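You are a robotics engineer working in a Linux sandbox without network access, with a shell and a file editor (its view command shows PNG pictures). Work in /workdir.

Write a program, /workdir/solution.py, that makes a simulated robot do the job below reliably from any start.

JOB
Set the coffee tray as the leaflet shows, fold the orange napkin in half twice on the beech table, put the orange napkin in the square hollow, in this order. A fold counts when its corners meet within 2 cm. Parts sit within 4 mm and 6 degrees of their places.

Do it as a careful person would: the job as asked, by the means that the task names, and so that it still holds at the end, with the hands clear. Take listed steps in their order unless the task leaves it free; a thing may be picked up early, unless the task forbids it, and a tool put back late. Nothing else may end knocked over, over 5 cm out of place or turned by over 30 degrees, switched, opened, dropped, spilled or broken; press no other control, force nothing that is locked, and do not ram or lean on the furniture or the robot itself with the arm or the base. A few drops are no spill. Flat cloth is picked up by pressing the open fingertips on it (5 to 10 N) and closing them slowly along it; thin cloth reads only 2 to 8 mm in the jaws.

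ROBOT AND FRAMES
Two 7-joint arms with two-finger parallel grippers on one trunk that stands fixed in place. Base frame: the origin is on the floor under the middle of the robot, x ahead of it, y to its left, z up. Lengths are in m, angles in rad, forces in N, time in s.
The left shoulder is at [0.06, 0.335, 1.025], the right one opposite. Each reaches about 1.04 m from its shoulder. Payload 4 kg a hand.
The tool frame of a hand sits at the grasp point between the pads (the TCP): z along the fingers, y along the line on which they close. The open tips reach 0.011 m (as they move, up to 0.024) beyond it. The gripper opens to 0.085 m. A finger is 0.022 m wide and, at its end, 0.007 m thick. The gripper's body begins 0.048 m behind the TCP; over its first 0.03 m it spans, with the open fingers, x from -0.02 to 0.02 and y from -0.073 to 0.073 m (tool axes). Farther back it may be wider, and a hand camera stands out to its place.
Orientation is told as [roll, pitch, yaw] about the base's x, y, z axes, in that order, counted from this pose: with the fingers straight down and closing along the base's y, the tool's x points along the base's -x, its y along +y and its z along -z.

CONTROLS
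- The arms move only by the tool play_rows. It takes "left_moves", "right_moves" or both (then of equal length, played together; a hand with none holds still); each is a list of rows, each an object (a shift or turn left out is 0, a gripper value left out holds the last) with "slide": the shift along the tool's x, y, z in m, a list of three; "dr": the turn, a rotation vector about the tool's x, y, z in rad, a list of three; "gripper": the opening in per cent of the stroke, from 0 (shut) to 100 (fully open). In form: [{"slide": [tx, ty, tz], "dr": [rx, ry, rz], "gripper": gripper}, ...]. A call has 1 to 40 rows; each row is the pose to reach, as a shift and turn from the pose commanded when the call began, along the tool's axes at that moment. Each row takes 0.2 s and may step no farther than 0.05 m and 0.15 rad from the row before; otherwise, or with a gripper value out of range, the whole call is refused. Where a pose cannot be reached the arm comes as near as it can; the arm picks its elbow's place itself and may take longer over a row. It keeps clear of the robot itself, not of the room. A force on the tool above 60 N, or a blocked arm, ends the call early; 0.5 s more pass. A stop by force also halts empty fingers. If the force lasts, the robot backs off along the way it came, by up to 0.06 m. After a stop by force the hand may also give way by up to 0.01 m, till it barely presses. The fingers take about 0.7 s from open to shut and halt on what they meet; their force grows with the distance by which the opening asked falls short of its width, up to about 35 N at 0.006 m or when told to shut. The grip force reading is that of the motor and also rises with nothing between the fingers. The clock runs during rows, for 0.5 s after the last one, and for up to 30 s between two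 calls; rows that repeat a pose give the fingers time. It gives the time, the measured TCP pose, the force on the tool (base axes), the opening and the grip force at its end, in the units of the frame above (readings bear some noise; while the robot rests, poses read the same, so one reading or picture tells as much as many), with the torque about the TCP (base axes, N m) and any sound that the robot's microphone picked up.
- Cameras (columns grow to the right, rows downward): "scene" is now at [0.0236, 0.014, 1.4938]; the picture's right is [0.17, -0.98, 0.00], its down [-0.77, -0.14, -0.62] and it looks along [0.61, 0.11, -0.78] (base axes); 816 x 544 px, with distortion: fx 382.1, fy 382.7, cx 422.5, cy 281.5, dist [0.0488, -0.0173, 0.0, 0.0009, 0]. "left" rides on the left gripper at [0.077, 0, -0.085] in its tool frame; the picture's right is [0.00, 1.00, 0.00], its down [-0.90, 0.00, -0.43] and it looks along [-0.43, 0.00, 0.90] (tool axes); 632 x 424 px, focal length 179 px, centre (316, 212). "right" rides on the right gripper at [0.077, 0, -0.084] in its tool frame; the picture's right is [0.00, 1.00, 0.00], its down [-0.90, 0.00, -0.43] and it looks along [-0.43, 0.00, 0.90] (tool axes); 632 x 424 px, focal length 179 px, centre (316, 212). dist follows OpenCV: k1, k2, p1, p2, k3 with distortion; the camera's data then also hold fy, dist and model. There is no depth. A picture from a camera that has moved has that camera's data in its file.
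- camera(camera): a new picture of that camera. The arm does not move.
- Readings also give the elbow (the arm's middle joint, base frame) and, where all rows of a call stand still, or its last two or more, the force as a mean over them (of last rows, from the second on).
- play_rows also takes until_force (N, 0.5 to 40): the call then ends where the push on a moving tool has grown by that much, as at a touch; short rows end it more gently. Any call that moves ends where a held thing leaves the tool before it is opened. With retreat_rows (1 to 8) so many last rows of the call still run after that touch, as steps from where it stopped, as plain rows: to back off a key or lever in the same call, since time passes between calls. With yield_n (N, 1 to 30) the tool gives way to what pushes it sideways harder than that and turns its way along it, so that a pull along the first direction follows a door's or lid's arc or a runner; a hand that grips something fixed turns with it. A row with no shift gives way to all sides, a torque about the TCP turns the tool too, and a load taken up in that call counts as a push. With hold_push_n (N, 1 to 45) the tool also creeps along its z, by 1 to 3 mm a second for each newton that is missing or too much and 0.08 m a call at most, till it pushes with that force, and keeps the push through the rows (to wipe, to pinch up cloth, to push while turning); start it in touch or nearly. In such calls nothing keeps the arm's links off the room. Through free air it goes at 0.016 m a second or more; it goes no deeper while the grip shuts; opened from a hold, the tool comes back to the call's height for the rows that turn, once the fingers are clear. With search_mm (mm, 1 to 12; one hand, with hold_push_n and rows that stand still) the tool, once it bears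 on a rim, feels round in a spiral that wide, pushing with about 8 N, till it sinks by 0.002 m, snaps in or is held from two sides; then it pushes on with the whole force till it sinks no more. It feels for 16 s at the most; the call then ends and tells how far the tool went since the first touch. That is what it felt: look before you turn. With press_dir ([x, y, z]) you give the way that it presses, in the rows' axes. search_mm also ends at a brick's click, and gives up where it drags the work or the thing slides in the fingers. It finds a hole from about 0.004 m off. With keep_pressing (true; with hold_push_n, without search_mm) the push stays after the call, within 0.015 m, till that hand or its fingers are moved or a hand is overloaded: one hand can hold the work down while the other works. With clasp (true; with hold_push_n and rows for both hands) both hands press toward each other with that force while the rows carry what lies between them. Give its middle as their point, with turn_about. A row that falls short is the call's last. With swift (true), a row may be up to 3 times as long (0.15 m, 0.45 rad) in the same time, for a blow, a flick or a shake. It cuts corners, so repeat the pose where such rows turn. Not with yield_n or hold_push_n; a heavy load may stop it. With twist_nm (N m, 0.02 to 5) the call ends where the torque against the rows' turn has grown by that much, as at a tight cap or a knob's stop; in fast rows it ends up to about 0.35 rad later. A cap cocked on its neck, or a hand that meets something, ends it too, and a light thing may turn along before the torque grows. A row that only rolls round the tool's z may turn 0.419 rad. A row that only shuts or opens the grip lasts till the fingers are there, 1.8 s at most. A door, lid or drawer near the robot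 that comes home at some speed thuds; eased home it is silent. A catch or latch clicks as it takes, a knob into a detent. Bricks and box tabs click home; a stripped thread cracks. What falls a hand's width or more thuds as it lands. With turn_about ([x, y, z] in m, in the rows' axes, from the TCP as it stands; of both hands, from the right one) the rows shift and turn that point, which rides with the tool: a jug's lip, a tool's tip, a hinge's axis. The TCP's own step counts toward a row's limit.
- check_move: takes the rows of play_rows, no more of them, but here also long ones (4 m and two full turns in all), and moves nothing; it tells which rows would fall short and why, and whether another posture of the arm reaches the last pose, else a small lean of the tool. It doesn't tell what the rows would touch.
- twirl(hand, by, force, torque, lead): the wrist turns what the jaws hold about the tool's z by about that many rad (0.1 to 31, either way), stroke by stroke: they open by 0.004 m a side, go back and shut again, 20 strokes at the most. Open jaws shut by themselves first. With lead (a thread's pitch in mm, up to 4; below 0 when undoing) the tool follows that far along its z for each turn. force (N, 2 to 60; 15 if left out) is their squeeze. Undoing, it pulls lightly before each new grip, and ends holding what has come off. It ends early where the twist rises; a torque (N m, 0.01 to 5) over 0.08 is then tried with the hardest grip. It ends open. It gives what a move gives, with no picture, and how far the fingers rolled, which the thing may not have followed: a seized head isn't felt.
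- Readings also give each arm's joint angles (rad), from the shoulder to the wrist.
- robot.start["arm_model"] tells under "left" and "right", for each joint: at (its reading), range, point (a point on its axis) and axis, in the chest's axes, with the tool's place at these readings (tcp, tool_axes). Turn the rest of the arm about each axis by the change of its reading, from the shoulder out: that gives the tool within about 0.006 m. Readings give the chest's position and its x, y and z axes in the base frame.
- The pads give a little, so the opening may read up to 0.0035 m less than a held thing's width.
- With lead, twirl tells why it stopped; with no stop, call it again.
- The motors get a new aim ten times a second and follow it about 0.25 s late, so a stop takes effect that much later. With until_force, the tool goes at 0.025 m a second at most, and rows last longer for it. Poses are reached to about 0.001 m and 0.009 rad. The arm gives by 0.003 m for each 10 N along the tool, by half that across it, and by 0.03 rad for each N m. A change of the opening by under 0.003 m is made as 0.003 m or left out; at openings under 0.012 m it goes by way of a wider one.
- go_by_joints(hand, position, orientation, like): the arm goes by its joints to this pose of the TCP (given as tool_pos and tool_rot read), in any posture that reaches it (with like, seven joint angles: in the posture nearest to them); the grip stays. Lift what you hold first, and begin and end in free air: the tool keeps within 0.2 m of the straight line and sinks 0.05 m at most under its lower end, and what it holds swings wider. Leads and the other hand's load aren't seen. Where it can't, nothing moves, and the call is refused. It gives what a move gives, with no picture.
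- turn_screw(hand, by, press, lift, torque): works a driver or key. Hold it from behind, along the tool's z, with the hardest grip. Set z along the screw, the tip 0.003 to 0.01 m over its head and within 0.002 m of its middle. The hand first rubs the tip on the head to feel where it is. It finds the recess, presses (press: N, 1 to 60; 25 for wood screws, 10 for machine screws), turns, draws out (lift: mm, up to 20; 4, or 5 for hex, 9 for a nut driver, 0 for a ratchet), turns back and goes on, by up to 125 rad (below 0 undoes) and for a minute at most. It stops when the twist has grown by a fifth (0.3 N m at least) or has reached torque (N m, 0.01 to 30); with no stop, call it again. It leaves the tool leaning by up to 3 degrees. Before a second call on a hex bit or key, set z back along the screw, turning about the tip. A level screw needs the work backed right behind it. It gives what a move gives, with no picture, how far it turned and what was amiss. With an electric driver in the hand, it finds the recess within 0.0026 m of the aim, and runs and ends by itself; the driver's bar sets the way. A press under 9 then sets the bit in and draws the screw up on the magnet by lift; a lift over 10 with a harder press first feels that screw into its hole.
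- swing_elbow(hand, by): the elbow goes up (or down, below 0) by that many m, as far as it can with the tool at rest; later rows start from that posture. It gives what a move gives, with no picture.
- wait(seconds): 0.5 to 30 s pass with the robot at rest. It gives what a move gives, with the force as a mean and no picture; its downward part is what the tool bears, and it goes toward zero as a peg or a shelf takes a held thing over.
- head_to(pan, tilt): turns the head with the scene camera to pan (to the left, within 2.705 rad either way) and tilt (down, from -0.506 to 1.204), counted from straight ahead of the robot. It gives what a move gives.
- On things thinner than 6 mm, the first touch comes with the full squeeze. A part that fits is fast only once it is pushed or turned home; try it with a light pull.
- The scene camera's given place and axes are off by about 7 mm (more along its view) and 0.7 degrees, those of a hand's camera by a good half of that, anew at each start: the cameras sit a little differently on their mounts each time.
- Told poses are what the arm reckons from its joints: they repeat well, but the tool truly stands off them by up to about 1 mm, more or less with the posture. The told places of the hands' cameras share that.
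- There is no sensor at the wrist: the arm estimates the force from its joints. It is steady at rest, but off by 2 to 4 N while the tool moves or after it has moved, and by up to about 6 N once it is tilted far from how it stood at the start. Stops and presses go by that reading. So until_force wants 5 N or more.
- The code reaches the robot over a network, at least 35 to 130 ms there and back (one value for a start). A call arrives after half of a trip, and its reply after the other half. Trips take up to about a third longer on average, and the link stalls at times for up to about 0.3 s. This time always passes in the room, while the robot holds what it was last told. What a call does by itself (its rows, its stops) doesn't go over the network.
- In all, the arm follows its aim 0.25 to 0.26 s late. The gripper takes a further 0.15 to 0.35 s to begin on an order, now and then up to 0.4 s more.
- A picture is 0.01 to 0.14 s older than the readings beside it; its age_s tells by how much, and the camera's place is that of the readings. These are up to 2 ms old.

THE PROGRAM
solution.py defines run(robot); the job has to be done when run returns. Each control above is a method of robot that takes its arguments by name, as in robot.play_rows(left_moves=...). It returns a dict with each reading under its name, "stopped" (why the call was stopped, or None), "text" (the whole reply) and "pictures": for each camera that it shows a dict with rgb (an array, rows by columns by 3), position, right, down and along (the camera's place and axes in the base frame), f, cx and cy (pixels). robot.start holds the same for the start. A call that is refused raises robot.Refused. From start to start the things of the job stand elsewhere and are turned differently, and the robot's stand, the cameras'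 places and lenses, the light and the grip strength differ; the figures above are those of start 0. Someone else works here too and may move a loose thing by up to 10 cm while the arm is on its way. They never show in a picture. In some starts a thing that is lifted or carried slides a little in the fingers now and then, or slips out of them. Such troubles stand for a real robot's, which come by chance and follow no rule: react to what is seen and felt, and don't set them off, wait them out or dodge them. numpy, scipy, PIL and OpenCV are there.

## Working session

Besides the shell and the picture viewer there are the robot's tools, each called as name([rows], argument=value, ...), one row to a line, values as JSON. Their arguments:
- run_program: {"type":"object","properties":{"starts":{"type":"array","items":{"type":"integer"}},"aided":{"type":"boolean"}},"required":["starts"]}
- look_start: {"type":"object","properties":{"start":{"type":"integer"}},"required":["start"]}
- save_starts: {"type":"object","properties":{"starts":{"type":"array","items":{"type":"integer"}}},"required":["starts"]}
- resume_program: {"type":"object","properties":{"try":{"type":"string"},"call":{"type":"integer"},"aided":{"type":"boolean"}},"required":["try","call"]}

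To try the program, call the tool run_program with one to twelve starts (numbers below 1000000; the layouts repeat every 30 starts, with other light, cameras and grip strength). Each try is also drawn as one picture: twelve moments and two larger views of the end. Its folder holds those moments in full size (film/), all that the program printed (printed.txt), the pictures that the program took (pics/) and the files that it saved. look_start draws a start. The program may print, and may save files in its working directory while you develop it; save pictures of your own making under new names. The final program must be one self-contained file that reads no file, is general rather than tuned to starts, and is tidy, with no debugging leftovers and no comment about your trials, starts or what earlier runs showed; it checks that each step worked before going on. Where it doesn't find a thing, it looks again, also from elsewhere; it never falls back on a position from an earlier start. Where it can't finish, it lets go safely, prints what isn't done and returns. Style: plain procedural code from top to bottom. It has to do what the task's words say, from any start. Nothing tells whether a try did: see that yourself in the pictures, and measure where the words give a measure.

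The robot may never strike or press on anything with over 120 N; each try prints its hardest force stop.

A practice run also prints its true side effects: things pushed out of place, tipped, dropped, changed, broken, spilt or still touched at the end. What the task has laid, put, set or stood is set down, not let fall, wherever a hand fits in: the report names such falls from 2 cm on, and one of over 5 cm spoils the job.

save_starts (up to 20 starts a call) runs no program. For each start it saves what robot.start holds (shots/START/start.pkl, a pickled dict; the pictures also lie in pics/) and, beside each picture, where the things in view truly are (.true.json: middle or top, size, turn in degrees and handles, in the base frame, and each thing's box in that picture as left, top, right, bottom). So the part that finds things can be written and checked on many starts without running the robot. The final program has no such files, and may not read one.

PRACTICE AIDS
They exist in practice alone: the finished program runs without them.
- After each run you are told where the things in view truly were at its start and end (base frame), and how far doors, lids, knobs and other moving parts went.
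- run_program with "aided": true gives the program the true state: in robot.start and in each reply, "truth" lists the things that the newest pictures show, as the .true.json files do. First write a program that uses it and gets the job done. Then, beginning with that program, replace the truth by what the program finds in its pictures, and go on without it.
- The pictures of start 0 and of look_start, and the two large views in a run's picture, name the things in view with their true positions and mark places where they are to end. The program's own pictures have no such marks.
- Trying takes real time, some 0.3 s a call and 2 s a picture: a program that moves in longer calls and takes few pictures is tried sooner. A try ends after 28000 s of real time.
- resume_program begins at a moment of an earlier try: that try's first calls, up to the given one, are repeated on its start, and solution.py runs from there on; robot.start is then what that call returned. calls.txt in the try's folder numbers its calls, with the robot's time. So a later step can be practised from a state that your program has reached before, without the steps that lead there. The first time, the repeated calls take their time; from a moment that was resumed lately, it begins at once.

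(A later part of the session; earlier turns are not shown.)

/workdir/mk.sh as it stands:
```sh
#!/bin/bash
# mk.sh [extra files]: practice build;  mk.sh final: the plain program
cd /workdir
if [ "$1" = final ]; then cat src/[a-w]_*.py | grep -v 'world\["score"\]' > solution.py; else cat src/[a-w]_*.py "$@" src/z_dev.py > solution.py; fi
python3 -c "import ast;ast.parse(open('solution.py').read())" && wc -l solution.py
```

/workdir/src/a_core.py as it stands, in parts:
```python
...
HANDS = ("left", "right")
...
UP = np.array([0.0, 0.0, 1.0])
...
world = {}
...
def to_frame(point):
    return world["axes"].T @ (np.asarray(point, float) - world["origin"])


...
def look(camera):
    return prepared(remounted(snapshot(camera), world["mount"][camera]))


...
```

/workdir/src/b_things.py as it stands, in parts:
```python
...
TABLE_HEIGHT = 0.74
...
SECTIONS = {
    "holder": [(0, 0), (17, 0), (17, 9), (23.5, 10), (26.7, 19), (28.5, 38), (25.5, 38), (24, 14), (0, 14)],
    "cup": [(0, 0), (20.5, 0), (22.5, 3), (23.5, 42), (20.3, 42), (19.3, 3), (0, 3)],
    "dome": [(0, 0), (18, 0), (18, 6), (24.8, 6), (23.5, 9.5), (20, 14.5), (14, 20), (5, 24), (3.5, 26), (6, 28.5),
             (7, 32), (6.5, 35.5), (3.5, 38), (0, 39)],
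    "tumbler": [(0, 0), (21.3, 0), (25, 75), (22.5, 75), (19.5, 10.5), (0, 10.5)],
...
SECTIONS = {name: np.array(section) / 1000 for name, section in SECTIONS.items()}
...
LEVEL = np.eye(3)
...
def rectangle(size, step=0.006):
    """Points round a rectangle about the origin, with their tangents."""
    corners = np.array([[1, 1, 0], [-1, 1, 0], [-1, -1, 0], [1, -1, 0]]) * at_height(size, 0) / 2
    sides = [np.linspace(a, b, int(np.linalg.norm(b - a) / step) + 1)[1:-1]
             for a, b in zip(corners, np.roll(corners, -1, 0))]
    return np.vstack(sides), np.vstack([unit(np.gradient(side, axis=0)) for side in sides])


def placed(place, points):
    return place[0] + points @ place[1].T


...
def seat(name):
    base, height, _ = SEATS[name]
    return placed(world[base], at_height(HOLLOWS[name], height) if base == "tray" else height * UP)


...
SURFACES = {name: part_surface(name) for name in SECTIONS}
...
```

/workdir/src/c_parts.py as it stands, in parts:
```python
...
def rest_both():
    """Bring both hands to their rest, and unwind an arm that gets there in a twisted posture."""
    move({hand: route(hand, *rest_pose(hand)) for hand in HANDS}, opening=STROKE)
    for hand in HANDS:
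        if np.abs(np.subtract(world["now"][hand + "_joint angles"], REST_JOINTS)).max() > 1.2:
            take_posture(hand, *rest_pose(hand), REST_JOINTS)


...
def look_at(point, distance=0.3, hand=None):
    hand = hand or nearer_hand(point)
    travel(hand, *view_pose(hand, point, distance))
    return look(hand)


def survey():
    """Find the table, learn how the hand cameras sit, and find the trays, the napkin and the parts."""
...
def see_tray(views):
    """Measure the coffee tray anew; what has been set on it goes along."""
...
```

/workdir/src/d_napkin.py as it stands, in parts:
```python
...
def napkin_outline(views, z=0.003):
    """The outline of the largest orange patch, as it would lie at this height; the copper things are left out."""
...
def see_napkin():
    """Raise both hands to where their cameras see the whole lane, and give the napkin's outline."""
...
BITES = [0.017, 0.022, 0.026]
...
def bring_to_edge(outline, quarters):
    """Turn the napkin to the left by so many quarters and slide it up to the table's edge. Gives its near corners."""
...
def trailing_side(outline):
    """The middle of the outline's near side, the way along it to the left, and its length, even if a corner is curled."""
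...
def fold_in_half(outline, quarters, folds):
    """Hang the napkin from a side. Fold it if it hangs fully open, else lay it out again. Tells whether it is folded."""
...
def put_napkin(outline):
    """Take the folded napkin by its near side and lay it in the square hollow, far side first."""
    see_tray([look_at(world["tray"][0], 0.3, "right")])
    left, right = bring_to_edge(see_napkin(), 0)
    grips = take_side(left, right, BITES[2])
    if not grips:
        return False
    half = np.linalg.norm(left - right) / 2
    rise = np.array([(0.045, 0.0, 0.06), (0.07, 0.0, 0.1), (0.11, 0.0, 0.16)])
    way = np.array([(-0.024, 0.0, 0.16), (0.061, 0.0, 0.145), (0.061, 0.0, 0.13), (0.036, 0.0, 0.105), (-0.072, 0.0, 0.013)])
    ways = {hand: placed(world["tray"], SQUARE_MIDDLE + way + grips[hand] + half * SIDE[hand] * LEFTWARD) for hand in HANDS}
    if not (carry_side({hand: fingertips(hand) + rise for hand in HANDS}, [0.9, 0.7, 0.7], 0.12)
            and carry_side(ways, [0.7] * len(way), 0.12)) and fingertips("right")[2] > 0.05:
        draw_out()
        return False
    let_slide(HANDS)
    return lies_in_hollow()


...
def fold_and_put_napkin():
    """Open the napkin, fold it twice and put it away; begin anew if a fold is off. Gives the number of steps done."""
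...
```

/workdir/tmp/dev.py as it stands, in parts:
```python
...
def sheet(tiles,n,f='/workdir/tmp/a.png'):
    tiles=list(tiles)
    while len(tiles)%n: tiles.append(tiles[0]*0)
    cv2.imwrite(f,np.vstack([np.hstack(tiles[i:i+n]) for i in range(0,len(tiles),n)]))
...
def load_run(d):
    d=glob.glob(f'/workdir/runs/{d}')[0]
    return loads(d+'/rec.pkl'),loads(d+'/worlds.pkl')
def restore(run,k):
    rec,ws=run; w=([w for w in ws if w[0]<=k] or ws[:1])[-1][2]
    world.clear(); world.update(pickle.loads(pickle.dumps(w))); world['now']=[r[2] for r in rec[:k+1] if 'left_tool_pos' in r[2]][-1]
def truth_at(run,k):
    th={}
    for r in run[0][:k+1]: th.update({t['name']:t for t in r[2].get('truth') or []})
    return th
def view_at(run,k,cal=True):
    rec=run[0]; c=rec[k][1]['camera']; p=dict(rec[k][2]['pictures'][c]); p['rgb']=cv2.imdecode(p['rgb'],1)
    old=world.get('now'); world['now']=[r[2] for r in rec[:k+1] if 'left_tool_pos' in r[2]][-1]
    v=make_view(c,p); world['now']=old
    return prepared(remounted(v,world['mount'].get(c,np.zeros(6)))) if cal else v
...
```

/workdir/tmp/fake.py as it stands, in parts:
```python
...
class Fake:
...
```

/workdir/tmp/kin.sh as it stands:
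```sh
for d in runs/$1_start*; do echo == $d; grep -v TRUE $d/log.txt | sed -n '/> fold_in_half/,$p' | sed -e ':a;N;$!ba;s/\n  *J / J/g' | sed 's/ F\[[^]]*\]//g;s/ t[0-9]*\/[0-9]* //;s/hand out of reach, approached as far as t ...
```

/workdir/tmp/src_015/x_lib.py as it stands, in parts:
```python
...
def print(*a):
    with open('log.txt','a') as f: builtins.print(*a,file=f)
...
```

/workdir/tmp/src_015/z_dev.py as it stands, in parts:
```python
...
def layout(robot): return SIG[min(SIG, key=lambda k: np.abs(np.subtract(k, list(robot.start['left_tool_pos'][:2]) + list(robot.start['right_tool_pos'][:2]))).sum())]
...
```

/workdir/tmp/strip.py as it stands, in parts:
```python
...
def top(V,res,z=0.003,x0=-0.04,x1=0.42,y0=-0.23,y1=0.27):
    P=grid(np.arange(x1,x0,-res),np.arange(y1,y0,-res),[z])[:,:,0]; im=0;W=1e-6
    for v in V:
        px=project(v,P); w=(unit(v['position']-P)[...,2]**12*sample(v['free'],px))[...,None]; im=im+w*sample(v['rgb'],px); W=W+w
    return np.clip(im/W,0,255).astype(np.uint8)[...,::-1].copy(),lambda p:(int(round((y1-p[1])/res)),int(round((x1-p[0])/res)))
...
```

```bash
cd /workdir && python3 - <<'E'
p='/workdir/src/d_napkin.py'; s=open(p).read()
s=s.replace('''    see_tray([look_at(world["tray"][0], 0.3, "right")])
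    left, right = bring_to_edge(see_napkin(), 0)''','''    see_tray([look("right")])
    left, right = bring_to_edge(outline, 0)''')
open(p,'w').write(s)
E
cat > src/x7.py <<'E'


TRACE = 'lift_by_tip lift_by_edge pinch stretch draw_out best_side reach_under clamp slide_napkin take_side fold_in_half fold_over let_slide put_napkin rest_both'.split()
V = {}
def true_corners(): return np.array([to_frame(c) for c in TRUTH['orange napkin']['own_corners']]) * 1000
def set_order():
    c = true_corners(); near = np.argsort(c[:, 0]); tr, tl = sorted(near[:2], key=lambda i: c[i, 1]); br, bl = sorted(near[2:], key=lambda i: c[i, 1])
    world['order'] = [bl, tl, tr, br]; log('RESULT before', c[world['order']].round().astype(int).tolist())
def result(tag, *extra):
    c = true_corners()[world.get('order', [0, 1, 2, 3])]
    log('RESULT', tag, c[0].round().astype(int).tolist(), *[(a - b).round().astype(int).tolist() for a, b in ((c[1], c[0]), (c[2], c[3]), (c[3], c[0]))], 'max %d' % max(np.linalg.norm(a - b) for a in c for b in c), 'top %d' % (1000 * TRUTH['orange napkin']['top_z'] - 740), *[(1000 * e).round().astype(int).tolist() for e in extra])
def late(): return time.time() - T0 > 2100
_take_side = take_side
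def take_side(left, right, bite):
    if bite == BITES[0]: set_order()
    return _take_side(left, right, bite)
def run(robot):
    world.clear()
    world.update(robot=robot, now=robot.start, axes=LEVEL, origin=TABLE_HEIGHT * UP, set={}, heap=np.zeros((0, 3)))
    survey(); k = int(os.getcwd().split('start')[-1]) if 'start' in os.getcwd() else layout(robot)
    k = STARTS.index(k) if k in STARTS else k
    keep = {n: world[n] for n in SECTIONS if n in world}; pts = []
    for n in SECTIONS: world[n] = seat(n), LEVEL; pts.append(placed(world[n], SURFACES[n]))
    world.update(keep); world['heap'] = np.vstack(pts)
    V.update(variant(k)); log('RESULT', V); BITES[0] = V['bite']
    for rep in range(6):
        rest_both(); world.pop('order', None)
        log('RESULT done', fold_and_put_napkin())
        if time.time() - T0 > 1700: return
STARTS = [0, 1, 5, 6, 8, 10, 11, 13, 14, 19, 22, 26]
def variant(k): return {'two': k % 2, 'bite': (0.016, 0.02)[k // 2 % 2], 'ahead': (0, 0.007)[k // 6], 'press': 10, 'depth': (0.045, 0.07)[k % 3 > 0]}
E
cat > src/x10.py <<'E'


TRACE = 'fold_in_half put_napkin reach_under clamp let_slide slide_napkin'.split()
V = {'two': 1, 'ahead': 0, 'press': 10, 'depth': 0.045}
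def result(*a): pass
def late(): return False
def run(robot):
    world.clear()
    world.update(robot=robot, now=robot.start, axes=LEVEL, origin=np.array([0.478, {0: 0.13, 10: 0.23, 19: 0.08, 11: 0.18}[layout(robot)], 0.74]), set={}, heap=np.zeros((0, 3)))
    world['tray'] = np.array([0.202, -0.3, 0.0]), LEVEL; world['blue tray'] = np.array([0.2, 0.33, 0.0]), LEVEL; pts = []
    for n in SECTIONS: world[n] = seat(n), LEVEL
    G = globals(); _play = play
    def p(*a, **k):
        k.pop('hold_push_n', 0)
        r = _play(*a, **k); log('      J', *[np.round(world['now'][h + '_joint angles'], 1).tolist() for h in a[0]]); return r
    G['play'] = p; G['look'] = lambda h: None; G['holding'] = lambda: list(HANDS); G['width'] = lambda h: 0.002; G['see_tray'] = lambda v: True
    def box(x0, x1, y0, y1): G['napkin_outline'] = lambda *a: rectangle(np.array([x1 - x0, y1 - y0]), 0.0015)[0] + [(x0 + x1) / 2, (y0 + y1) / 2, 0]
    box(0.02, 0.31, -0.12, 0.12); rest_both(); fold_in_half(see_napkin(), -1, 0)
    box(0.02, 0.31, -0.145, 0.145); fold_in_half(see_napkin(), 1, 0)
    box(0.02, 0.17, -0.145, 0.145); o = see_napkin(); box(0.02, 0.31, -0.074, 0.074); fold_in_half(o, 1, 1)
    box(0.02, 0.17, -0.074, 0.074); put_napkin(see_napkin())
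E
cat > tmp/t50.py <<'E'
# glare box and tray fit on recorded looks
exec(open('/workdir/tmp/strip.py').read().split("if __name__")[0])
def log(*a): pass
T=[]
for s in (0,5,6,10,14,26):
    run=load_run(f'036_start{s}'); L=[l.strip() for l in open(f'/workdir/runs/036_start{s}/log.txt')]
    ks=[int(L[i-1].split()[0][1:]) for i,l in enumerate(L) if l.startswith('RESULT trail')]
    for k in ks[:4]:
        restore(run,k); W=[view_at(run,k-2),view_at(run,k)]
        C=np.array([to_frame(c) for c in truth_at(run,k)['orange napkin']['own_corners']]); C=C[np.argsort(C[:,0])[:2]]; C=C[np.argsort(-C[:,1])]
        o=napkin_outline(W); m,a,l=trailing_side(o)
        print(s,k,((m+l/2*a)*1e3).round()[:2],((m-l/2*a)*1e3).round()[:2],'true',(C*1e3).round().tolist())
        im,px=top(W,0.0012,x1=0.2,y0=-0.2,y1=0.22)
        for p in o[::3]: cv2.circle(im,px(p),0,(0,255,0))
        T.append(im)
    k=[int(L[i-1].split()[0][1:]) for i,l in enumerate(L) if l.startswith('RESULT fold')]
    if k:
        restore(run,k[-1]); t=time.time(); ok=see_tray([view_at(run,k[-1])]); print('  tray',ok,round(world['score'],2),(1e3*(world['tray'][0]-to_frame(truth_at(run,k[-1])['walnut coffee tray']['centre']))).round(1)[:2],round(time.time()-t,1))
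sheet(T[:15],5,'/workdir/tmp/a.jpg')
E
python3 tmp/t50.py
```

```text
0 244 [ 25. 143.] [   6. -138.] true [[26.0, 147.0, 10.0], [11.0, -140.0, 1.0]]
  tray True 0.73 [ 2.4 -2.6] 0.0
5 110 [  8. 130.] [   5. -161.] true [[-5.0, 130.0, -26.0], [-1.0, -165.0, -18.0]]
5 115 [ 20. 129.] [  17. -164.] true [[9.0, 129.0, 1.0], [19.0, -166.0, 1.0]]
5 158 [ 4. 86.] [-10. -90.] true [[-21.0, -27.0, -21.0], [-22.0, -93.0, -7.0]]
5 163 [ 7. 81.] [ 19. -97.] true [[7.0, -32.0, 3.0], [16.0, -95.0, 8.0]]
  tray True 0.65 [ 1.6 -2.3] 0.0
6 323 [ -4. 115.] [   6. -170.] true [[-13.0, 111.0, 4.0], [-5.0, -170.0, -4.0]]
6 328 [ 41. 113.] [  42. -170.] true [[36.0, 110.0, 2.0], [44.0, -170.0, 1.0]]
6 371 [ 8. 70.] [  4. -80.] true [[17.0, -74.0, 2.0], [3.0, -78.0, 6.0]]
6 376 [30. 70.] [ 28. -78.] true [[41.0, -73.0, 2.0], [26.0, -78.0, 6.0]]
  tray True 0.78 [-1.9 -0.2] 0.0
10 226 [ 12. 133.] [  -4. -145.] true [[-1.0, 132.0, 7.0], [-8.0, -149.0, 1.0]]
10 231 [ 41. 138.] [  19. -143.] true [[34.0, 134.0, 8.0], [23.0, -147.0, 2.0]]
10 275 [-27.  67.] [ -4. -89.] true [[-19.0, 23.0, 5.0], [-12.0, -89.0, 0.0]]
10 280 [ 9. 72.] [ 27. -87.] true [[17.0, 27.0, 4.0], [22.0, -87.0, 6.0]]
  tray True 0.95 [-0.8  1.2] 0.0
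14 295 [48. 56.] [  64. -148.] true [[46.0, 133.0, 71.0], [36.0, -150.0, 62.0]]
14 376 [ 56. 116.] [  67. -167.] true [[55.0, 112.0, 5.0], [67.0, -169.0, 1.0]]
  tray True 0.69 [ 0.7 -1.8] 0.0
```

View /workdir/tmp/a.jpg

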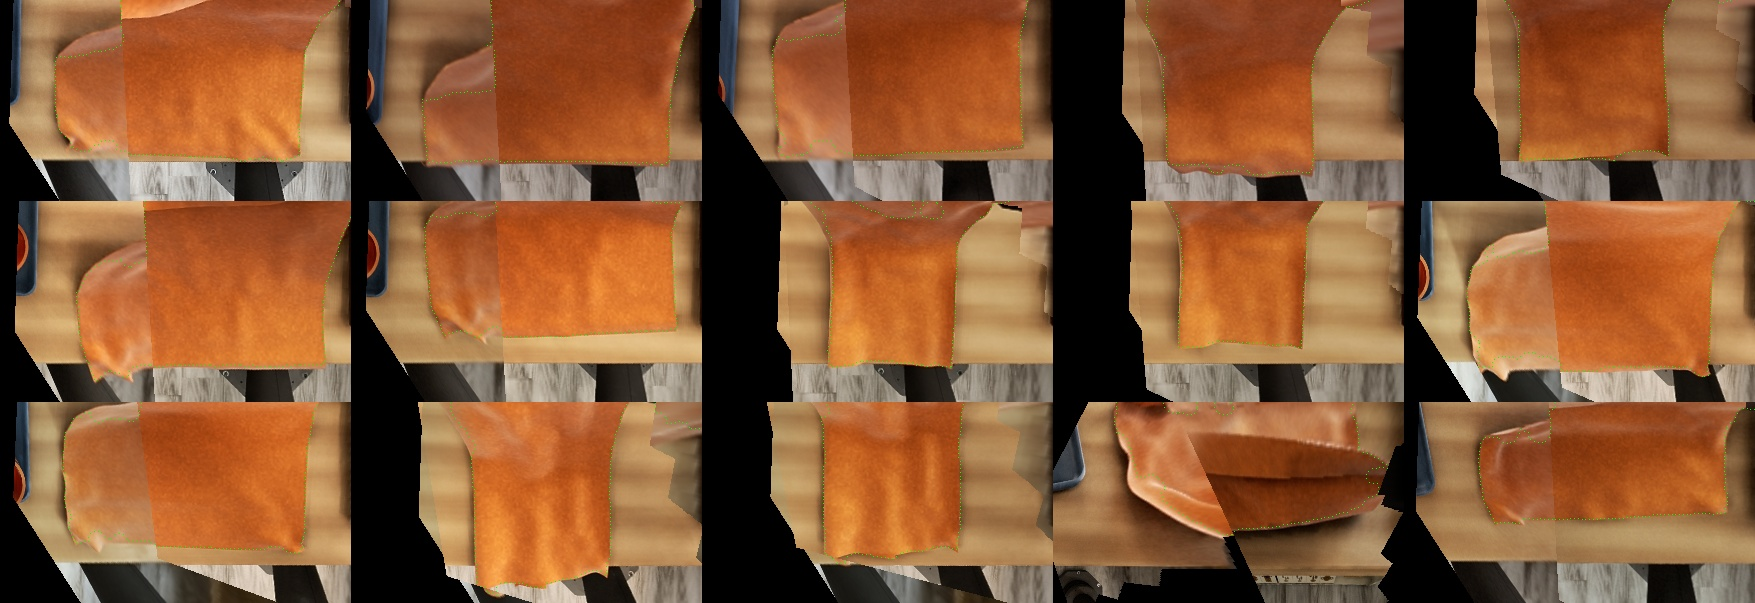

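```bash
cd /workdir && cat > tmp/fake2.py <<'E'
exec(open('/workdir/tmp/fake.py').read().split("exec(sys.argv[2])")[0])
V={'two': 1, 'ahead': 0, 'press': 10, 'depth': 0.045}
def result(*a): pass
def late(): return False
Fake.Refused=ValueError
def gbj(s,hand,position,orientation,like):
    now=dict(world['now']); now[hand+'_tool_pos']=position; now[hand+'_tool_rot']=orientation; return now
Fake.go_by_joints=gbj
exec(sys.argv[2])
E
python3 tmp/fake2.py 036_start5 "
o=at(94); print(sides_of(o), best_side(o,[0,1,-1]), best_side(o,[2]))
W=[view_at(run,92),view_at(run,94)]; look=lambda h:W[h=='right']
print(fold_in_half(o,2,0)); print(fold_in_half(o,0,1)); print(put_napkin(o)); lift_by_edge(o); lift_by_tip(o); fold_over({h:fingertips(h) for h in HANDS},0.13); print(find_napkin().shape)
" && ./mk.sh src/x10.py
```

```text
[0.2877 0.2633 0.2927 0.2637] 0 2
RESULT trail [27.  4.] 0.013 285 of 290 behind 193 w 2.5 2.5
True
RESULT trail [27.  4.] 0.013 285 of 290 behind 193 w 2.5 2.5
True
RESULT put, outside 349
False
(723, 3)
1842 solution.py
```

run_program(starts=[0,10,19], aided=true)

```text
start 0: the program ran to its end; ended at 351 s after 94 calls; force stops 0; side effects: none; picture: runs/037_start0/film.png
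truly, at the start (base frame, m): copper cup holder middle [0.625, 0.381, 0.763], turned -91.0 degrees; porcelain cup middle [0.626, 0.466, 0.765], turned -91.0 degrees; copper dome middle [0.735, 0.38, 0.763], turned -91.0 degrees; teal tumbler middle [0.746, 0.463, 0.781], turned -91.0 degrees; brass sweet dish middle [0.762, 0.544, 0.761], turned -91.0 degrees; pink sweet middle [0.612, 0.547, 0.752], turned -91.0 degrees; brass dish lid middle [0.687, 0.545, 0.76], turned -91.0 degrees; orange napkin middle [0.672, 0.165, 0.762], its own corners [[0.668, 0.162, 0.74], [0.771, 0.199, 0.741], [0.711, 0.127, 0.783], [0.548, 0.16, 0.741]], 22% lying open; beech table top [0.88, 0.13, 0.74], turned -90.0 degrees; square hollow top [0.632, -0.17, 0.748], turned -90.0 degrees; blue cup tray middle [0.686, 0.46, 0.747], turned -91.0 degrees; walnut coffee tray middle [0.68, -0.17, 0.748], turned -90.0 degrees
truly, at the end (base frame, m): copper cup holder middle [0.625, 0.381, 0.763], turned -91.0 degrees; porcelain cup middle [0.626, 0.466, 0.765], turned -91.0 degrees; copper dome middle [0.735, 0.38, 0.763], turned -91.0 degrees; teal tumbler middle [0.746, 0.463, 0.781], turned -91.0 degrees; brass sweet dish middle [0.762, 0.544, 0.761], turned -91.0 degrees; pink sweet middle [0.612, 0.547, 0.752], turned -91.0 degrees; brass dish lid middle [0.687, 0.545, 0.76], turned -91.0 degrees; orange napkin middle [0.642, 0.183, 0.753], its own corners [[0.648, 0.186, 0.741], [0.683, 0.299, 0.741], [0.662, 0.218, 0.763], [0.582, 0.075, 0.741]], 28% lying open; beech table top [0.88, 0.13, 0.74], turned -90.0 degrees; square hollow top [0.632, -0.17, 0.748], turned -90.0 degrees; walnut coffee tray middle [0.68, -0.17, 0.748], turned -90.0 degrees; blue cup tray middle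 [0.686, 0.46, 0.747], turned -91.0 degrees
real 505 clock 350.9

start 10: the program ran to its end; ended at 318 s after 93 calls; force stops 0; side effects: none; picture: runs/037_start10/film.png
truly, at the start (base frame, m): copper cup holder middle [0.615, 0.469, 0.763], turned -152.0 degrees; porcelain cup middle [0.631, 0.56, 0.765], turned -89.0 degrees; copper dome middle [0.743, 0.478, 0.763], turned -89.0 degrees; teal tumbler middle [0.751, 0.561, 0.781], turned -89.0 degrees; brass sweet dish middle [0.764, 0.644, 0.761], turned -89.0 degrees; pink sweet middle [0.614, 0.64, 0.752], turned -89.0 degrees; brass dish lid middle [0.689, 0.642, 0.76], turned -89.0 degrees; orange napkin middle [0.628, 0.19, 0.758], its own corners [[0.615, 0.189, 0.741], [0.704, 0.242, 0.741], [0.628, 0.129, 0.76], [0.492, 0.183, 0.741]], 21% lying open; beech table top [0.88, 0.23, 0.74], turned -90.0 degrees; square hollow top [0.632, -0.07, 0.748], turned -90.0 degrees; blue cup tray middle [0.691, 0.557, 0.747], turned -89.0 degrees
truly, at the end (base frame, m): copper cup holder middle [0.615, 0.469, 0.763], turned -152.0 degrees; porcelain cup middle [0.631, 0.56, 0.765], turned -89.0 degrees; copper dome middle [0.743, 0.478, 0.763], turned -89.0 degrees; teal tumbler middle [0.751, 0.561, 0.781], turned -89.0 degrees; brass sweet dish middle [0.764, 0.644, 0.761], turned -89.0 degrees; pink sweet middle [0.614, 0.64, 0.752], turned -89.0 degrees; brass dish lid middle [0.689, 0.642, 0.76], turned -89.0 degrees; orange napkin middle [0.64, -0.06, 0.765], its own corners [[0.621, -0.007, 0.752], [0.684, -0.003, 0.749], [0.659, 0.019, 0.749], [0.553, -0.109, 0.749]], 23% lying open; beech table top [0.88, 0.23, 0.74], turned -90.0 degrees; square hollow top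 [0.632, -0.07, 0.748], turned -90.0 degrees; walnut coffee tray middle [0.68, -0.07, 0.748], turned -90.0 degrees; blue cup tray middle [0.691, 0.557, 0.747], turned -89.0 degrees
real 716 clock 317.8

start 19: the program ran to its end; ended at 319 s after 92 calls; force stops 0; side effects: none; picture: runs/037_start19/film.png
truly, at the start (base frame, m): copper cup holder middle [0.604, 0.343, 0.763], turned -95.0 degrees; porcelain cup middle [0.632, 0.421, 0.765], turned -157.0 degrees; copper dome middle [0.713, 0.333, 0.763], turned -95.0 degrees; teal tumbler middle [0.731, 0.415, 0.781], turned -95.0 degrees; brass sweet dish middle [0.753, 0.495, 0.761], turned -95.0 degrees; pink sweet middle [0.604, 0.508, 0.752], turned -95.0 degrees; brass dish lid middle [0.678, 0.502, 0.76], turned -95.0 degrees; orange napkin middle [0.684, 0.075, 0.766], its own corners [[0.687, 0.065, 0.744], [0.787, 0.084, 0.742], [0.694, 0.035, 0.785], [0.566, 0.087, 0.741]], 20% lying open; beech table top [0.88, 0.08, 0.74], turned -90.0 degrees; square hollow top [0.632, -0.22, 0.748], turned -90.0 degrees; blue cup tray middle [0.671, 0.417, 0.747], turned -95.0 degrees; walnut coffee tray middle [0.68, -0.22, 0.748], turned -90.0 degrees
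truly, at the end (base frame, m): copper cup holder middle [0.604, 0.343, 0.763], turned -95.0 degrees; porcelain cup middle [0.632, 0.421, 0.765], turned -157.0 degrees; copper dome middle [0.713, 0.333, 0.763], turned -95.0 degrees; teal tumbler middle [0.731, 0.415, 0.781], turned -95.0 degrees; brass sweet dish middle [0.753, 0.495, 0.761], turned -95.0 degrees; pink sweet middle [0.604, 0.508, 0.752], turned -95.0 degrees; brass dish lid middle [0.678, 0.502, 0.76], turned -95.0 degrees; orange napkin middle [0.706, 0.083, 0.759], its own corners [[0.703, 0.061, 0.746], [0.796, 0.083, 0.742], [0.684, 0.062, 0.769], [0.6, 0.073, 0.741]], 22% lying open; beech table top [0.88, 0.08, 0.74], turned -90.0 degrees; square hollow top [0.632, -0.22, 0.748], turned -90.0 degrees; walnut coffee tray middle [0.68, -0.22, 0.748], turned -90.0 degrees; blue cup tray middle [0.671, 0.417, 0.747], turned -95.0 degrees
real 432 clock 319.2
```

```bash
cd /workdir; sh tmp/kin.sh 037 'limit\|block\|short\|range\|Error'; sh tmp/kin.sh 037 | sed -n '/start10/,/start19/p' | grep -v '^ *<' | cut -c1-210 | head -90
```

```text
== runs/037_start0
  #24 L40 [318.0, 116.1, 118.2] R(h0.06 t0.77) w40.0 MISS8 R40 [312.7, -112.9, 115.6] R(h1.61 t0.35) w40.0 MISS6 left : row 35 (row 35: joint 5, 7 at its end; short by 0.001 m and 0.105 rad) J[-0.3, 1.4, -0.9, 0.4, -3.1, -1.4, -3.1] [0.3, 1.3, -0.6, 0.4, 0.6, 1.2, 1.0]
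   #29 L40 [124.8, 88.5, 31.7] R(h0.50 t0.06) w19.8 MISS41 R40 [217.2, -90.1, 30.3] R(h0.45 t0.01) w19.8 MISS24 right : row 33 (row 33: joint 4 at its end; short by 0.005 m and 0.052 rad) J[0.6, 1.0, 0.7, 1.5, -0.7, 0.9, -0.2] [0.5, 1.5, -0.2, 0.0, 0.2, 1.6, -0.1]
   #30 L4 [124.1, 88.3, 91.6] R(h0.50 t0.06) w19.8 MISS20 R4 [215.0, -91.2, 68.5] R(h0.45 t0.01) w19.8 MISS42 right : row 3 (row 3: joint 4 at its end; short by 0.02 m and 0.0 rad) J[0.7, 0.9, 0.8, 1.4, -0.6, 1.1, -0.3] [0.5, 1.4, -0.2, 0.0, 0.2, 1.7, -0.1]
  #31 L21 [124.3, 88.3, 118.1] R(h0.50 t0.06) w40.0 MISS150 R21 [213.5, -92.8, 97.7] R(h0.45 t0.02) w40.0 MISS170 right : row 1 (row 1: joint 4 at its end; short by 0.01 m and 0.0 rad) J[0.7, 0.8, 0.8, 1.4, -0.6, 1.1, -0.3] [0.5, 1.4, -0.2, 0.0, 0.2, 1.7, -0.1]
  #32 L21 [124.4, 87.6, 144.9] R(h0.50 t0.06) w40.0 MISS135 R21 [212.4, -93.9, 121.6] R(h0.45 t0.03) w40.0 MISS153 right : row 2 (row 2: joint 4 at its end; short by 0.024 m and 0.0 rad) J[0.7, 0.8, 0.8, 1.4, -0.6, 1.2, -0.3] [0.5, 1.4, -0.1, 0.0, 0.1, 1.7, -0.1]
== runs/037_start10
   #28 L40 [170.8, 101.0, 30.5] R(h0.11 t0.03) w20.1 MISS88 R40 [189.3, -102.1, 33.6] R(h0.08 t0.15) w20.1 MISS49 right : row 25 (row 25: joint 4 at its end; short by 0.004 m and 0.035 rad) J[0.1, 0.9, 0.2, 1.3, -0.2, 0.9, 0.0] [0.6, 1.5, -0.2, 0.0, 0.1, 1.5, -0.5]
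   #29 L4 [171.3, 100.8, 91.1] R(h0.11 t0.03) w20.1 MISS19 R4 [187.2, -103.1, 82.5] R(h0.08 t0.15) w20.1 MISS31 right : row 3 (row 3: joint 4 at its end; short by 0.011 m and 0.0 rad) J[0.1, 0.8, 0.2, 1.3, -0.2, 1.0, 0.0] [0.6, 1.4, -0.1, 0.0, -0.0, 1.6, -0.5]
  #30 L18 [171.4, 100.8, 144.5] R(h0.12 t0.03) w39.9 MISS124 R18 [185.8, -105.3, 113.4] R(h0.08 t0.16) w39.9 MISS143 right : row 2 (row 2: joint 4 at its end; short by 0.032 m and 0.0 rad) J[0.1, 0.8, 0.2, 1.2, -0.2, 1.1, -0.0] [0.6, 1.4, -0.0, 0.0, -0.1, 1.6, -0.5]
  #31 L17 [171.5, 100.7, 145.1] R(h0.12 t0.03) w39.9 MISS123 R17 [184.0, -106.3, 134.1] R(h0.08 t0.17) w39.9 MISS127 right : row 1 (row 1: joint 4 at its end; short by 0.011 m and 0.0 rad) J[0.1, 0.8, 0.2, 1.2, -0.2, 1.1, -0.0] [0.6, 1.3, 0.0, 0.0, -0.1, 1.7, -0.5]
   #48 L4 [-11.3, 159.0, 51.6] R(h0.99 t1.03) w13.9 MISS12 R4 [-11.6, -136.3, 52.5] R(h1.64 t0.81) w13.9 MISS19 right : row 3 (row 3: the arm would meet the robot's body; short by 0.006 m and 0.0 rad) J[-1.0, 1.0, -0.3, 2.1, -1.2, 0.8, 0.8] [1.7, 1.0, 0.9, 1.9, -0.7, -0.0, 1.0]
== runs/037_start19
   #29 L4 [86.7, 73.0, 92.3] R(h0.78 t0.09) w19.9 MISS20 R4 [228.7, -69.9, 69.5] R(h0.79 t0.01) w19.9 MISS40 right : row 3 (row 3: joint 4 at its end; short by 0.02 m and 0.0 rad) J[0.5, 0.8, 0.1, 1.5, 0.0, 0.9, -1.2] [0.5, 1.4, -0.3, 0.0, 0.3, 1.7, 0.3]
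  #30 L23 [87.1, 72.7, 118.9] R(h0.78 t0.09) w39.9 MISS172 R23 [226.2, -70.8, 96.0] R(h0.79 t0.01) w39.9 MISS190 right : row 1 (row 1: joint 4 at its end; short by 0.01 m and 0.0 rad) J[0.5, 0.7, 0.1, 1.4, 0.0, 1.0, -1.2] [0.5, 1.4, -0.3, 0.0, 0.3, 1.7, 0.3]
  #31 L23 [86.7, 73.0, 144.7] R(h0.78 t0.09) w39.9 MISS158 R23 [225.3, -71.8, 121.2] R(h0.79 t0.02) w39.9 MISS174 right : row 2 (row 2: joint 4 at its end; short by 0.025 m and 0.0 rad) J[0.5, 0.7, 0.1, 1.4, 0.0, 1.1, -1.2] [0.5, 1.4, -0.3, 0.0, 0.3, 1.7, 0.3]
== runs/037_start10
 > fold_in_half (<(702, 3)>, -1, 0) 
  > slide_napkin ([0.02, -0.12, 0.0], [0.31, -0.12, 0.0], 0.1200, [0.015, 0.001, 0.0], (left, right)) 
   #3 L20 [94.6, 70.8, 69.8] R(h0.79 t0.00) w19.6 R20 [226.1, -78.3, 72.8] R(h0.81 t0.54) w20.4  J[0.2, 0.8, 0.3, 1.6, -0.3, 0.8, -0.6] [0.8, 1.1, 0.4, 1.0, -0.6, 0.6, 0.5]
   #4 L3 [94.5, 70.6, 29.5] R(h0.79 t0.00) w19.6 R3 [225.0, -76.9, 34.4] R(h0.81 t0.54) w20.4  J[0.2, 0.8, 0.3, 1.6, -0.3, 0.7, -0.6] [0.8, 1.1, 0.4, 1.0, -0.6, 0.5, 0.5]
   #5 L40 [206.4, 71.7, 30.4] R(h-0.78 t0.01) w19.6 R40 [53.9, -77.0, 34.8] R(h-0.75 t0.54) w20.4  J[0.0, 1.0, -0.1, 1.1, 0.1, 1.0, 0.7] [1.2, 1.5, 1.2, 0.4, -0.6, 1.6, -1.6]
   #6 L4 [205.5, 72.1, 110.0] R(h-0.78 t0.01) w19.6 R4 [53.9, -76.5, 114.5] R(h-0.75 t0.54) w20.4  J[0.0, 0.9, -0.1, 1.0, 0.1, 1.2, 0.7] [1.1, 1.4, 1.1, 0.3, -0.6, 1.8, -1.6]
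  #7 L25 [150.6, 199.9, 216.4] R(h-1.58 t0.36) w39.6 R25 [150.4, -198.0, 216.7] R(h1.57 t0.35) w40.5  J[-0.5, 0.8, -0.5, 1.0, -0.0, 1.4, 1.8] [0.6, 0.9, 0.5, 0.9, -0.7, 1.4, 1.4]
  > reach_under (right, -0.1080) 
   #8go_by_joints 
   #9 R5 [-47.1, -110.4, -0.1] R(h1.67 t1.07) w55.6  J[1.6, 1.2, 0.4, 1.9, 1.8, 0.7, -1.6]
   #10 R7 [-15.3, -110.5, 25.4] R(h1.67 t1.35) w55.6  J[1.6, 1.3, 0.4, 1.8, 1.7, 0.9, -1.6]
  > slide_napkin ([0.02, 0.12, 0.0], [0.02, -0.12, 0.0], 0.0450, [-0.017, 0.0, 0.0]) 
   #11 L14 [66.1, 0.5, 56.3] R(h0.00 t0.01) w85.2  J[0.3, 0.7, 0.1, 1.7, -0.1, 0.7, -0.1]
   #12 L3 [64.5, -0.8, 16.8] R(h0.00 t0.00) w85.2  J[0.3, 0.8, 0.1, 1.7, -0.1, 0.6, -0.1]
   #13 L12 [28.0, -0.4, 16.6] R(h0.00 t0.00) w85.2  J[0.3, 0.8, 0.1, 1.8, -0.1, 0.6, -0.1]
   #14 L4 [27.2, -0.3, 96.6] R(h0.00 t0.00) w85.2  J[0.3, 0.6, 0.1, 1.8, -0.1, 0.8, -0.1]
  > clamp (right) 
   #15 R10 [-25.0, -110.3, 7.5] R(h1.67 t1.36) w0.0  J[1.6, 1.4, 0.4, 1.8, 1.7, 0.9, -1.6]
  > reach_under (left, 0.0980) 
   #16go_by_joints 
   #17 L7 [-55.8, 113.7, -5.1] R(h0.73 t1.41) w55.3  J[-1.6, 1.7, -0.7, 2.1, -0.7, 0.5, 1.2]
   #18 L8 [-15.7, 110.8, 24.1] R(h0.83 t1.41) w55.3  J[-1.6, 1.8, -0.9, 2.1, -0.8, 0.3, 1.2]
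  > clamp (left) 
   #19 L10 [-24.1, 113.9, 5.8] R(h0.83 t1.41) w0.0  J[-1.7, 1.8, -0.8, 2.1, -0.7, 0.3, 1.2]
  #20 L34 [217.3, 116.1, 157.3] R(h1.48 t0.75) w0.0 R34 [215.0, -109.1, 151.4] R(h1.60 t0.25) w0.0  J[-0.4, 1.0, -0.0, 0.9, -0.7, 1.4, -1.0] [0.5, 1.2, -0.5, 0.4, 0.5, 1.3, 0.9]
  RESULT trail [20.  0.] 0.0 240 of 240 behind 200 w 2.0 2.0
  #21 L4 [287.6, 114.9, 63.6] R(h1.48 t0.75) w0.0 R4 [282.6, -111.0, 63.9] R(h1.62 t0.41) w0.0  J[-0.3, 1.4, -0.0, 0.4, -0.7, 1.5, -1.1] [0.5, 1.3, -0.5, 0.5, 0.5, 1.0, 0.9]
  #22 L2 [287.6, 115.0, 63.7] R(h1.48 t0.75) w20.1 R2 [282.6, -111.3, 62.9] R(h1.62 t0.41) w20.1  J[-0.3, 1.4, -0.0, 0.4, -0.7, 1.5, -1.1] [0.5, 1.3, -0.5, 0.5, 0.5, 1.0, 0.9]
  #23 L2 [315.7, 115.1, 71.1] R(h1.37 t0.78) w20.1 R2 [311.0, -112.5, 69.3] R(h1.64 t0.50) w20.1  J[-0.3, 1.4, -0.0, 0.4, -0.8, 1.5, -1.0] [0.4, 1.3, -0.5, 0.5, 0.5, 0.9, 0.9]
  #24 L3 [315.0, 115.2, 131.2] R(h1.37 t0.78) w39.9 R3 [310.3, -112.3, 128.7] R(h1.64 t0.50) w39.9  J[-0.3, 1.3, -0.0, 0.3, -0.7, 1.6, -1.1] [0.4, 1.2, -0.5, 0.5, 0.5, 1.0, 0.9]
 #25 L27 [149.9, 198.4, 216.8] R(h-1.57 t0.35) w39.9 R27 [150.4, -196.6, 216.4] R(h1.57 t0.35) w39.9  J[-0.5, 0.8, -0.4, 1.0, -0.1, 1.4, 1.8] [0.2, 0.9, -0.7, 0.9, 0.3, 1.3, 0.9]
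 > fold_in_half (<(768, 3)>, 1, 0) 
  > slide_napkin ([0.31, 0.145, 0.0], [0.02, 0.145, 0.0], 0.1450, [0.015, 0.001, 0.0], (left, right)) 
   #26 L19 [236.5, 71.5, 70.4] R(h-0.78 t0.03) w20.1 R19 [92.2, -72.3, 72.3] R(h-0.79 t0.15) w20.1  J[0.0, 1.0, 0.0, 1.0, 0.0, 1.1, 0.7] [0.8, 1.1, -0.0, 0.9, 0.0, 1.0, -1.6]
   #27 L3 [234.5, 70.9, 30.3] R(h-0.79 t0.02) w20.1 R3 [92.2, -73.7, 33.6] R(h-0.79 t0.15) w20.1  J[0.0, 1.1, 0.0, 1.0, 0.0, 1.1, 0.7] [0.8, 1.1, -0.0, 0.9, 0.0, 1.0, -1.6]
   #28 L40 [170.8, 101.0, 30.5] R(h0.11 t0.03) w20.1 MISS88 R40 [189.3, -102.1, 33.6] R(h0.08 t0.15) w20.1 MISS49 right : row 25 (row 25: joint 4 at its end; short by 0.004 m and 0.035 rad) J[0.1, 0.9, 0.2, 1.3
   #29 L4 [171.3, 100.8, 91.1] R(h0.11 t0.03) w20.1 MISS19 R4 [187.2, -103.1, 82.5] R(h0.08 t0.15) w20.1 MISS31 right : row 3 (row 3: joint 4 at its end; short by 0.011 m and 0.0 rad) J[0.1, 0.8, 0.2, 1.3, -0.2
  #30 L18 [171.4, 100.8, 144.5] R(h0.12 t0.03) w39.9 MISS124 R18 [185.8, -105.3, 113.4] R(h0.08 t0.16) w39.9 MISS143 right : row 2 (row 2: joint 4 at its end; short by 0.032 m and 0.0 rad) J[0.1, 0.8, 0.2, 1.2,
  #31 L17 [171.5, 100.7, 145.1] R(h0.12 t0.03) w39.9 MISS123 R17 [184.0, -106.3, 134.1] R(h0.08 t0.17) w39.9 MISS127 right : row 1 (row 1: joint 4 at its end; short by 0.011 m and 0.0 rad) J[0.1, 0.8, 0.2, 1.2,
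  #32 L17 [150.9, 198.6, 216.9] R(h-1.57 t0.35) w39.9 R17 [149.8, -197.0, 216.9] R(h1.57 t0.35) w39.9  J[-0.5, 0.8, -0.3, 1.0, -0.1, 1.4, 1.8] [0.4, 0.8, -0.1, 0.9, -0.2, 1.2, 1.2]
  > reach_under (right, -0.1330) 
   #33go_by_joints 
   #34 R5 [-47.6, -135.2, 0.1] R(h1.67 t1.08) w54.7  J[1.6, 1.2, 0.3, 2.0, 1.9, 0.8, -1.7]
   #35 R7 [-15.2, -135.1, 24.2] R(h1.66 t1.35) w54.7  J[1.6, 1.3, 0.4, 1.9, 1.8, 1.0, -1.7]
  > slide_napkin ([0.02, 0.145, 0.0], [0.02, -0.145, 0.0], 0.0450, [-0.017, 0.0, 0.0]) 
   #36 L14 [63.2, 0.4, 57.0] R(h-0.01 t0.01) w84.8  J[0.3, 0.7, 0.2, 1.7, -0.2, 0.8, -0.0]
   #37 L3 [66.1, 0.7, 17.3] R(h0.01 t0.00) w85.2  J[0.3, 0.8, 0.2, 1.7, -0.2, 0.7, 0.0]
   #38 L12 [28.4, 0.3, 17.1] R(h0.01 t0.00) w84.8  J[0.3, 0.8, 0.2, 1.8, -0.2, 0.6, -0.0]
   #39 L4 [28.2, 0.1, 97.0] R(h0.01 t0.00) w84.8  J[0.4, 0.6, 0.2, 1.8, -0.2, 0.8, -0.0]
  > clamp (right) 
   #40 R10 [-24.9, -134.7, 6.9] R(h1.66 t1.35) w0.0  J[1.6, 1.4, 0.4, 1.8, 1.7, 1.0, -1.7]
  > reach_under (left, 0.1230) 
   #41go_by_joints 
   #42 L7 [-55.6, 137.6, -3.9] R(h0.73 t1.41) w54.7  J[-1.6, 1.6, -0.6, 2.0, -0.7, 0.6, 1.2]
   #43 L8 [-15.6, 136.0, 23.8] R(h0.83 t1.41) w54.7  J[-1.6, 1.7, -0.8, 2.1, -0.8, 0.4, 1.3]
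  > clamp (left) 
   #44 L10 [-24.8, 138.5, 5.4] R(h0.83 t1.41) w0.0  J[-1.6, 1.7, -0.8, 2.1, -0.8, 0.4, 1.3]
  #45 L34 [217.9, 141.1, 156.4] R(h1.47 t0.75) w0.0 R34 [215.5, -135.0, 150.2] R(h1.60 t0.23) w0.0  J[-0.4, 1.1, 0.0, 0.9, -0.8, 1.5, -1.0] [0.5, 1.2, -0.5, 0.5, 0.5, 1.3, 0.9]
  RESULT trail [20.  0.] 0.0 290 of 290 behind 200 w 2.0 2.0
  #46 L16 [20.9, 137.0, 32.0] R(h0.99 t1.03) w0.0 R16 [22.8, -134.5, 30.8] R(h1.64 t0.81) w0.0  J[-1.0, 1.1, -0.3, 2.1, -1.3, 0.8, 0.9] [1.7, 1.2, 1.0, 1.9, 1.2, -0.2, -1.0]
  > let_slide ((left, right)) 
   #47 L2 [21.2, 136.9, 34.4] R(h0.99 t1.03) w13.9 R2 [22.2, -134.3, 34.3] R(h1.64 t0.81) w13.9  J[-1.0, 1.1, -0.3, 2.1, -1.3, 0.8, 0.9] [1.7, 1.2, 1.0, 1.9, 1.2, -0.1, -1.0]
   #48 L4 [-11.3, 159.0, 51.6] R(h0.99 t1.03) w13.9 MISS12 R4 [-11.6, -136.3, 52.5] R(h1.64 t0.81) w13.9 MISS19 right : row 3 (row 3: the arm would meet the robot's body; short by 0.006 m and 0.0 rad) J[-1.0, 1
   #49 L7 [36.5, 221.4, 185.9] R(h1.50 t0.42) w13.9 R7 [40.4, -205.1, 180.4] R(h1.58 t0.20) w13.9  J[-0.2, 0.5, 0.4, 1.7, -0.7, 1.1, -0.5] [1.2, 0.7, 0.8, 1.4, -0.5, 1.0, 1.3]
 #50 L26 [149.5, 198.4, 214.9] R(h-1.57 t0.35) w39.9 R26 [150.8, -197.1, 216.3] R(h1.58 t0.35) w39.9  J[-0.4, 0.8, -0.2, 1.0, -0.2, 1.4, 1.9] [0.7, 0.9, 0.6, 0.9, -0.8, 1.4, 1.5]
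 > fold_in_half (<(582, 3)>, 1, 1) 
  > slide_napkin ([0.17, 0.145, 0.0], [0.02, 0.145, 0.0], 0.1450, [0.015, 0.001, 0.0], (left)) 
   #51 L9 [94.8, 0.3, 58.1] R(h-0.79 t0.01) w85.2  J[0.3, 0.8, 0.2, 1.6, -0.2, 0.8, 0.7]
   #52 L3 [94.5, -0.2, 16.4] R(h-0.79 t0.00) w85.2  J[0.3, 0.8, 0.1, 1.6, -0.2, 0.7, 0.7]
   #53 L40 [159.5, 0.3, 17.4] R(h0.78 t0.01) w85.2  J[0.4, 1.0, 0.5, 1.3, -0.5, 1.0, -0.6]
   #54 L4 [159.4, 0.8, 97.4] R(h0.78 t0.01) w85.2  J[0.5, 0.9, 0.6, 1.3, -0.5, 1.1, -0.6]
  #55 L23 [149.4, 199.2, 216.4] R(h-1.57 t0.35) w40.5 R23 [149.8, -197.4, 216.6] R(h1.57 t0.35) w39.9  J[-0.4, 0.8, -0.1, 1.0, -0.3, 1.5, 1.9] [0.7, 0.9, 0.6, 0.9, -0.8, 1.4, 1.4]
  > reach_under (right, -0.0620) 
   #56go_by_joints 
   #57 R5 [-47.1, -64.3, 0.0] R(h1.67 t1.08) w54.7  J[1.7, 1.2, 0.5, 1.7, 1.5, 0.6, -1.4]
   #58 R7 [-15.6, -63.4, 25.0] R(h1.67 t1.35) w54.7  J[1.7, 1.4, 0.5, 1.6, 1.5, 0.8, -1.4]
  > slide_napkin ([0.02, 0.074, 0.0], [0.02, -0.074, 0.0], 0.0450, [-0.022, 0.0, 0.0]) 
   #59 L14 [65.1, 0.6, 56.1] R(h0.00 t0.01) w85.2  J[0.5, 0.8, 0.4, 1.7, -0.4, 0.8, 0.1]
   #60 L3 [64.7, 0.2, 17.2] R(h-0.00 t0.00) w85.2  J[0.4, 0.8, 0.4, 1.7, -0.4, 0.7, 0.2]
   #61 L13 [22.9, 0.1, 17.9] R(h0.00 t0.00) w85.2  J[0.5, 0.8, 0.4, 1.8, -0.4, 0.6, 0.2]
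   #62 L4 [22.6, -0.1, 97.6] R(h-0.00 t0.00) w85.2  J[0.5, 0.6, 0.5, 1.8, -0.4, 0.8, 0.1]
  > clamp (right) 
   #63 R10 [-25.3, -63.8, 7.5] R(h1.66 t1.35) w2.0  J[1.7, 1.4, 0.5, 1.6, 1.5, 0.8, -1.4]
  > reach_under (left, 0.0520) 
   #64go_by_joints 
   #65 L7 [-55.6, 66.9, -3.4] R(h0.73 t1.40) w55.3  J[-1.6, 1.8, -0.7, 2.2, -0.8, 0.3, 1.4]
   #66 L8 [-16.0, 65.9, 23.7] R(h0.83 t1.41) w55.3  J[-1.7, 2.0, -1.0, 2.2, -0.9, 0.0, 1.4]
  > clamp (left) 
   #67 L10 [-24.6, 68.3, 4.8] R(h0.84 t1.41) w0.0  J[-1.7, 2.0, -0.9, 2.2, -0.8, 0.1, 1.4]
```

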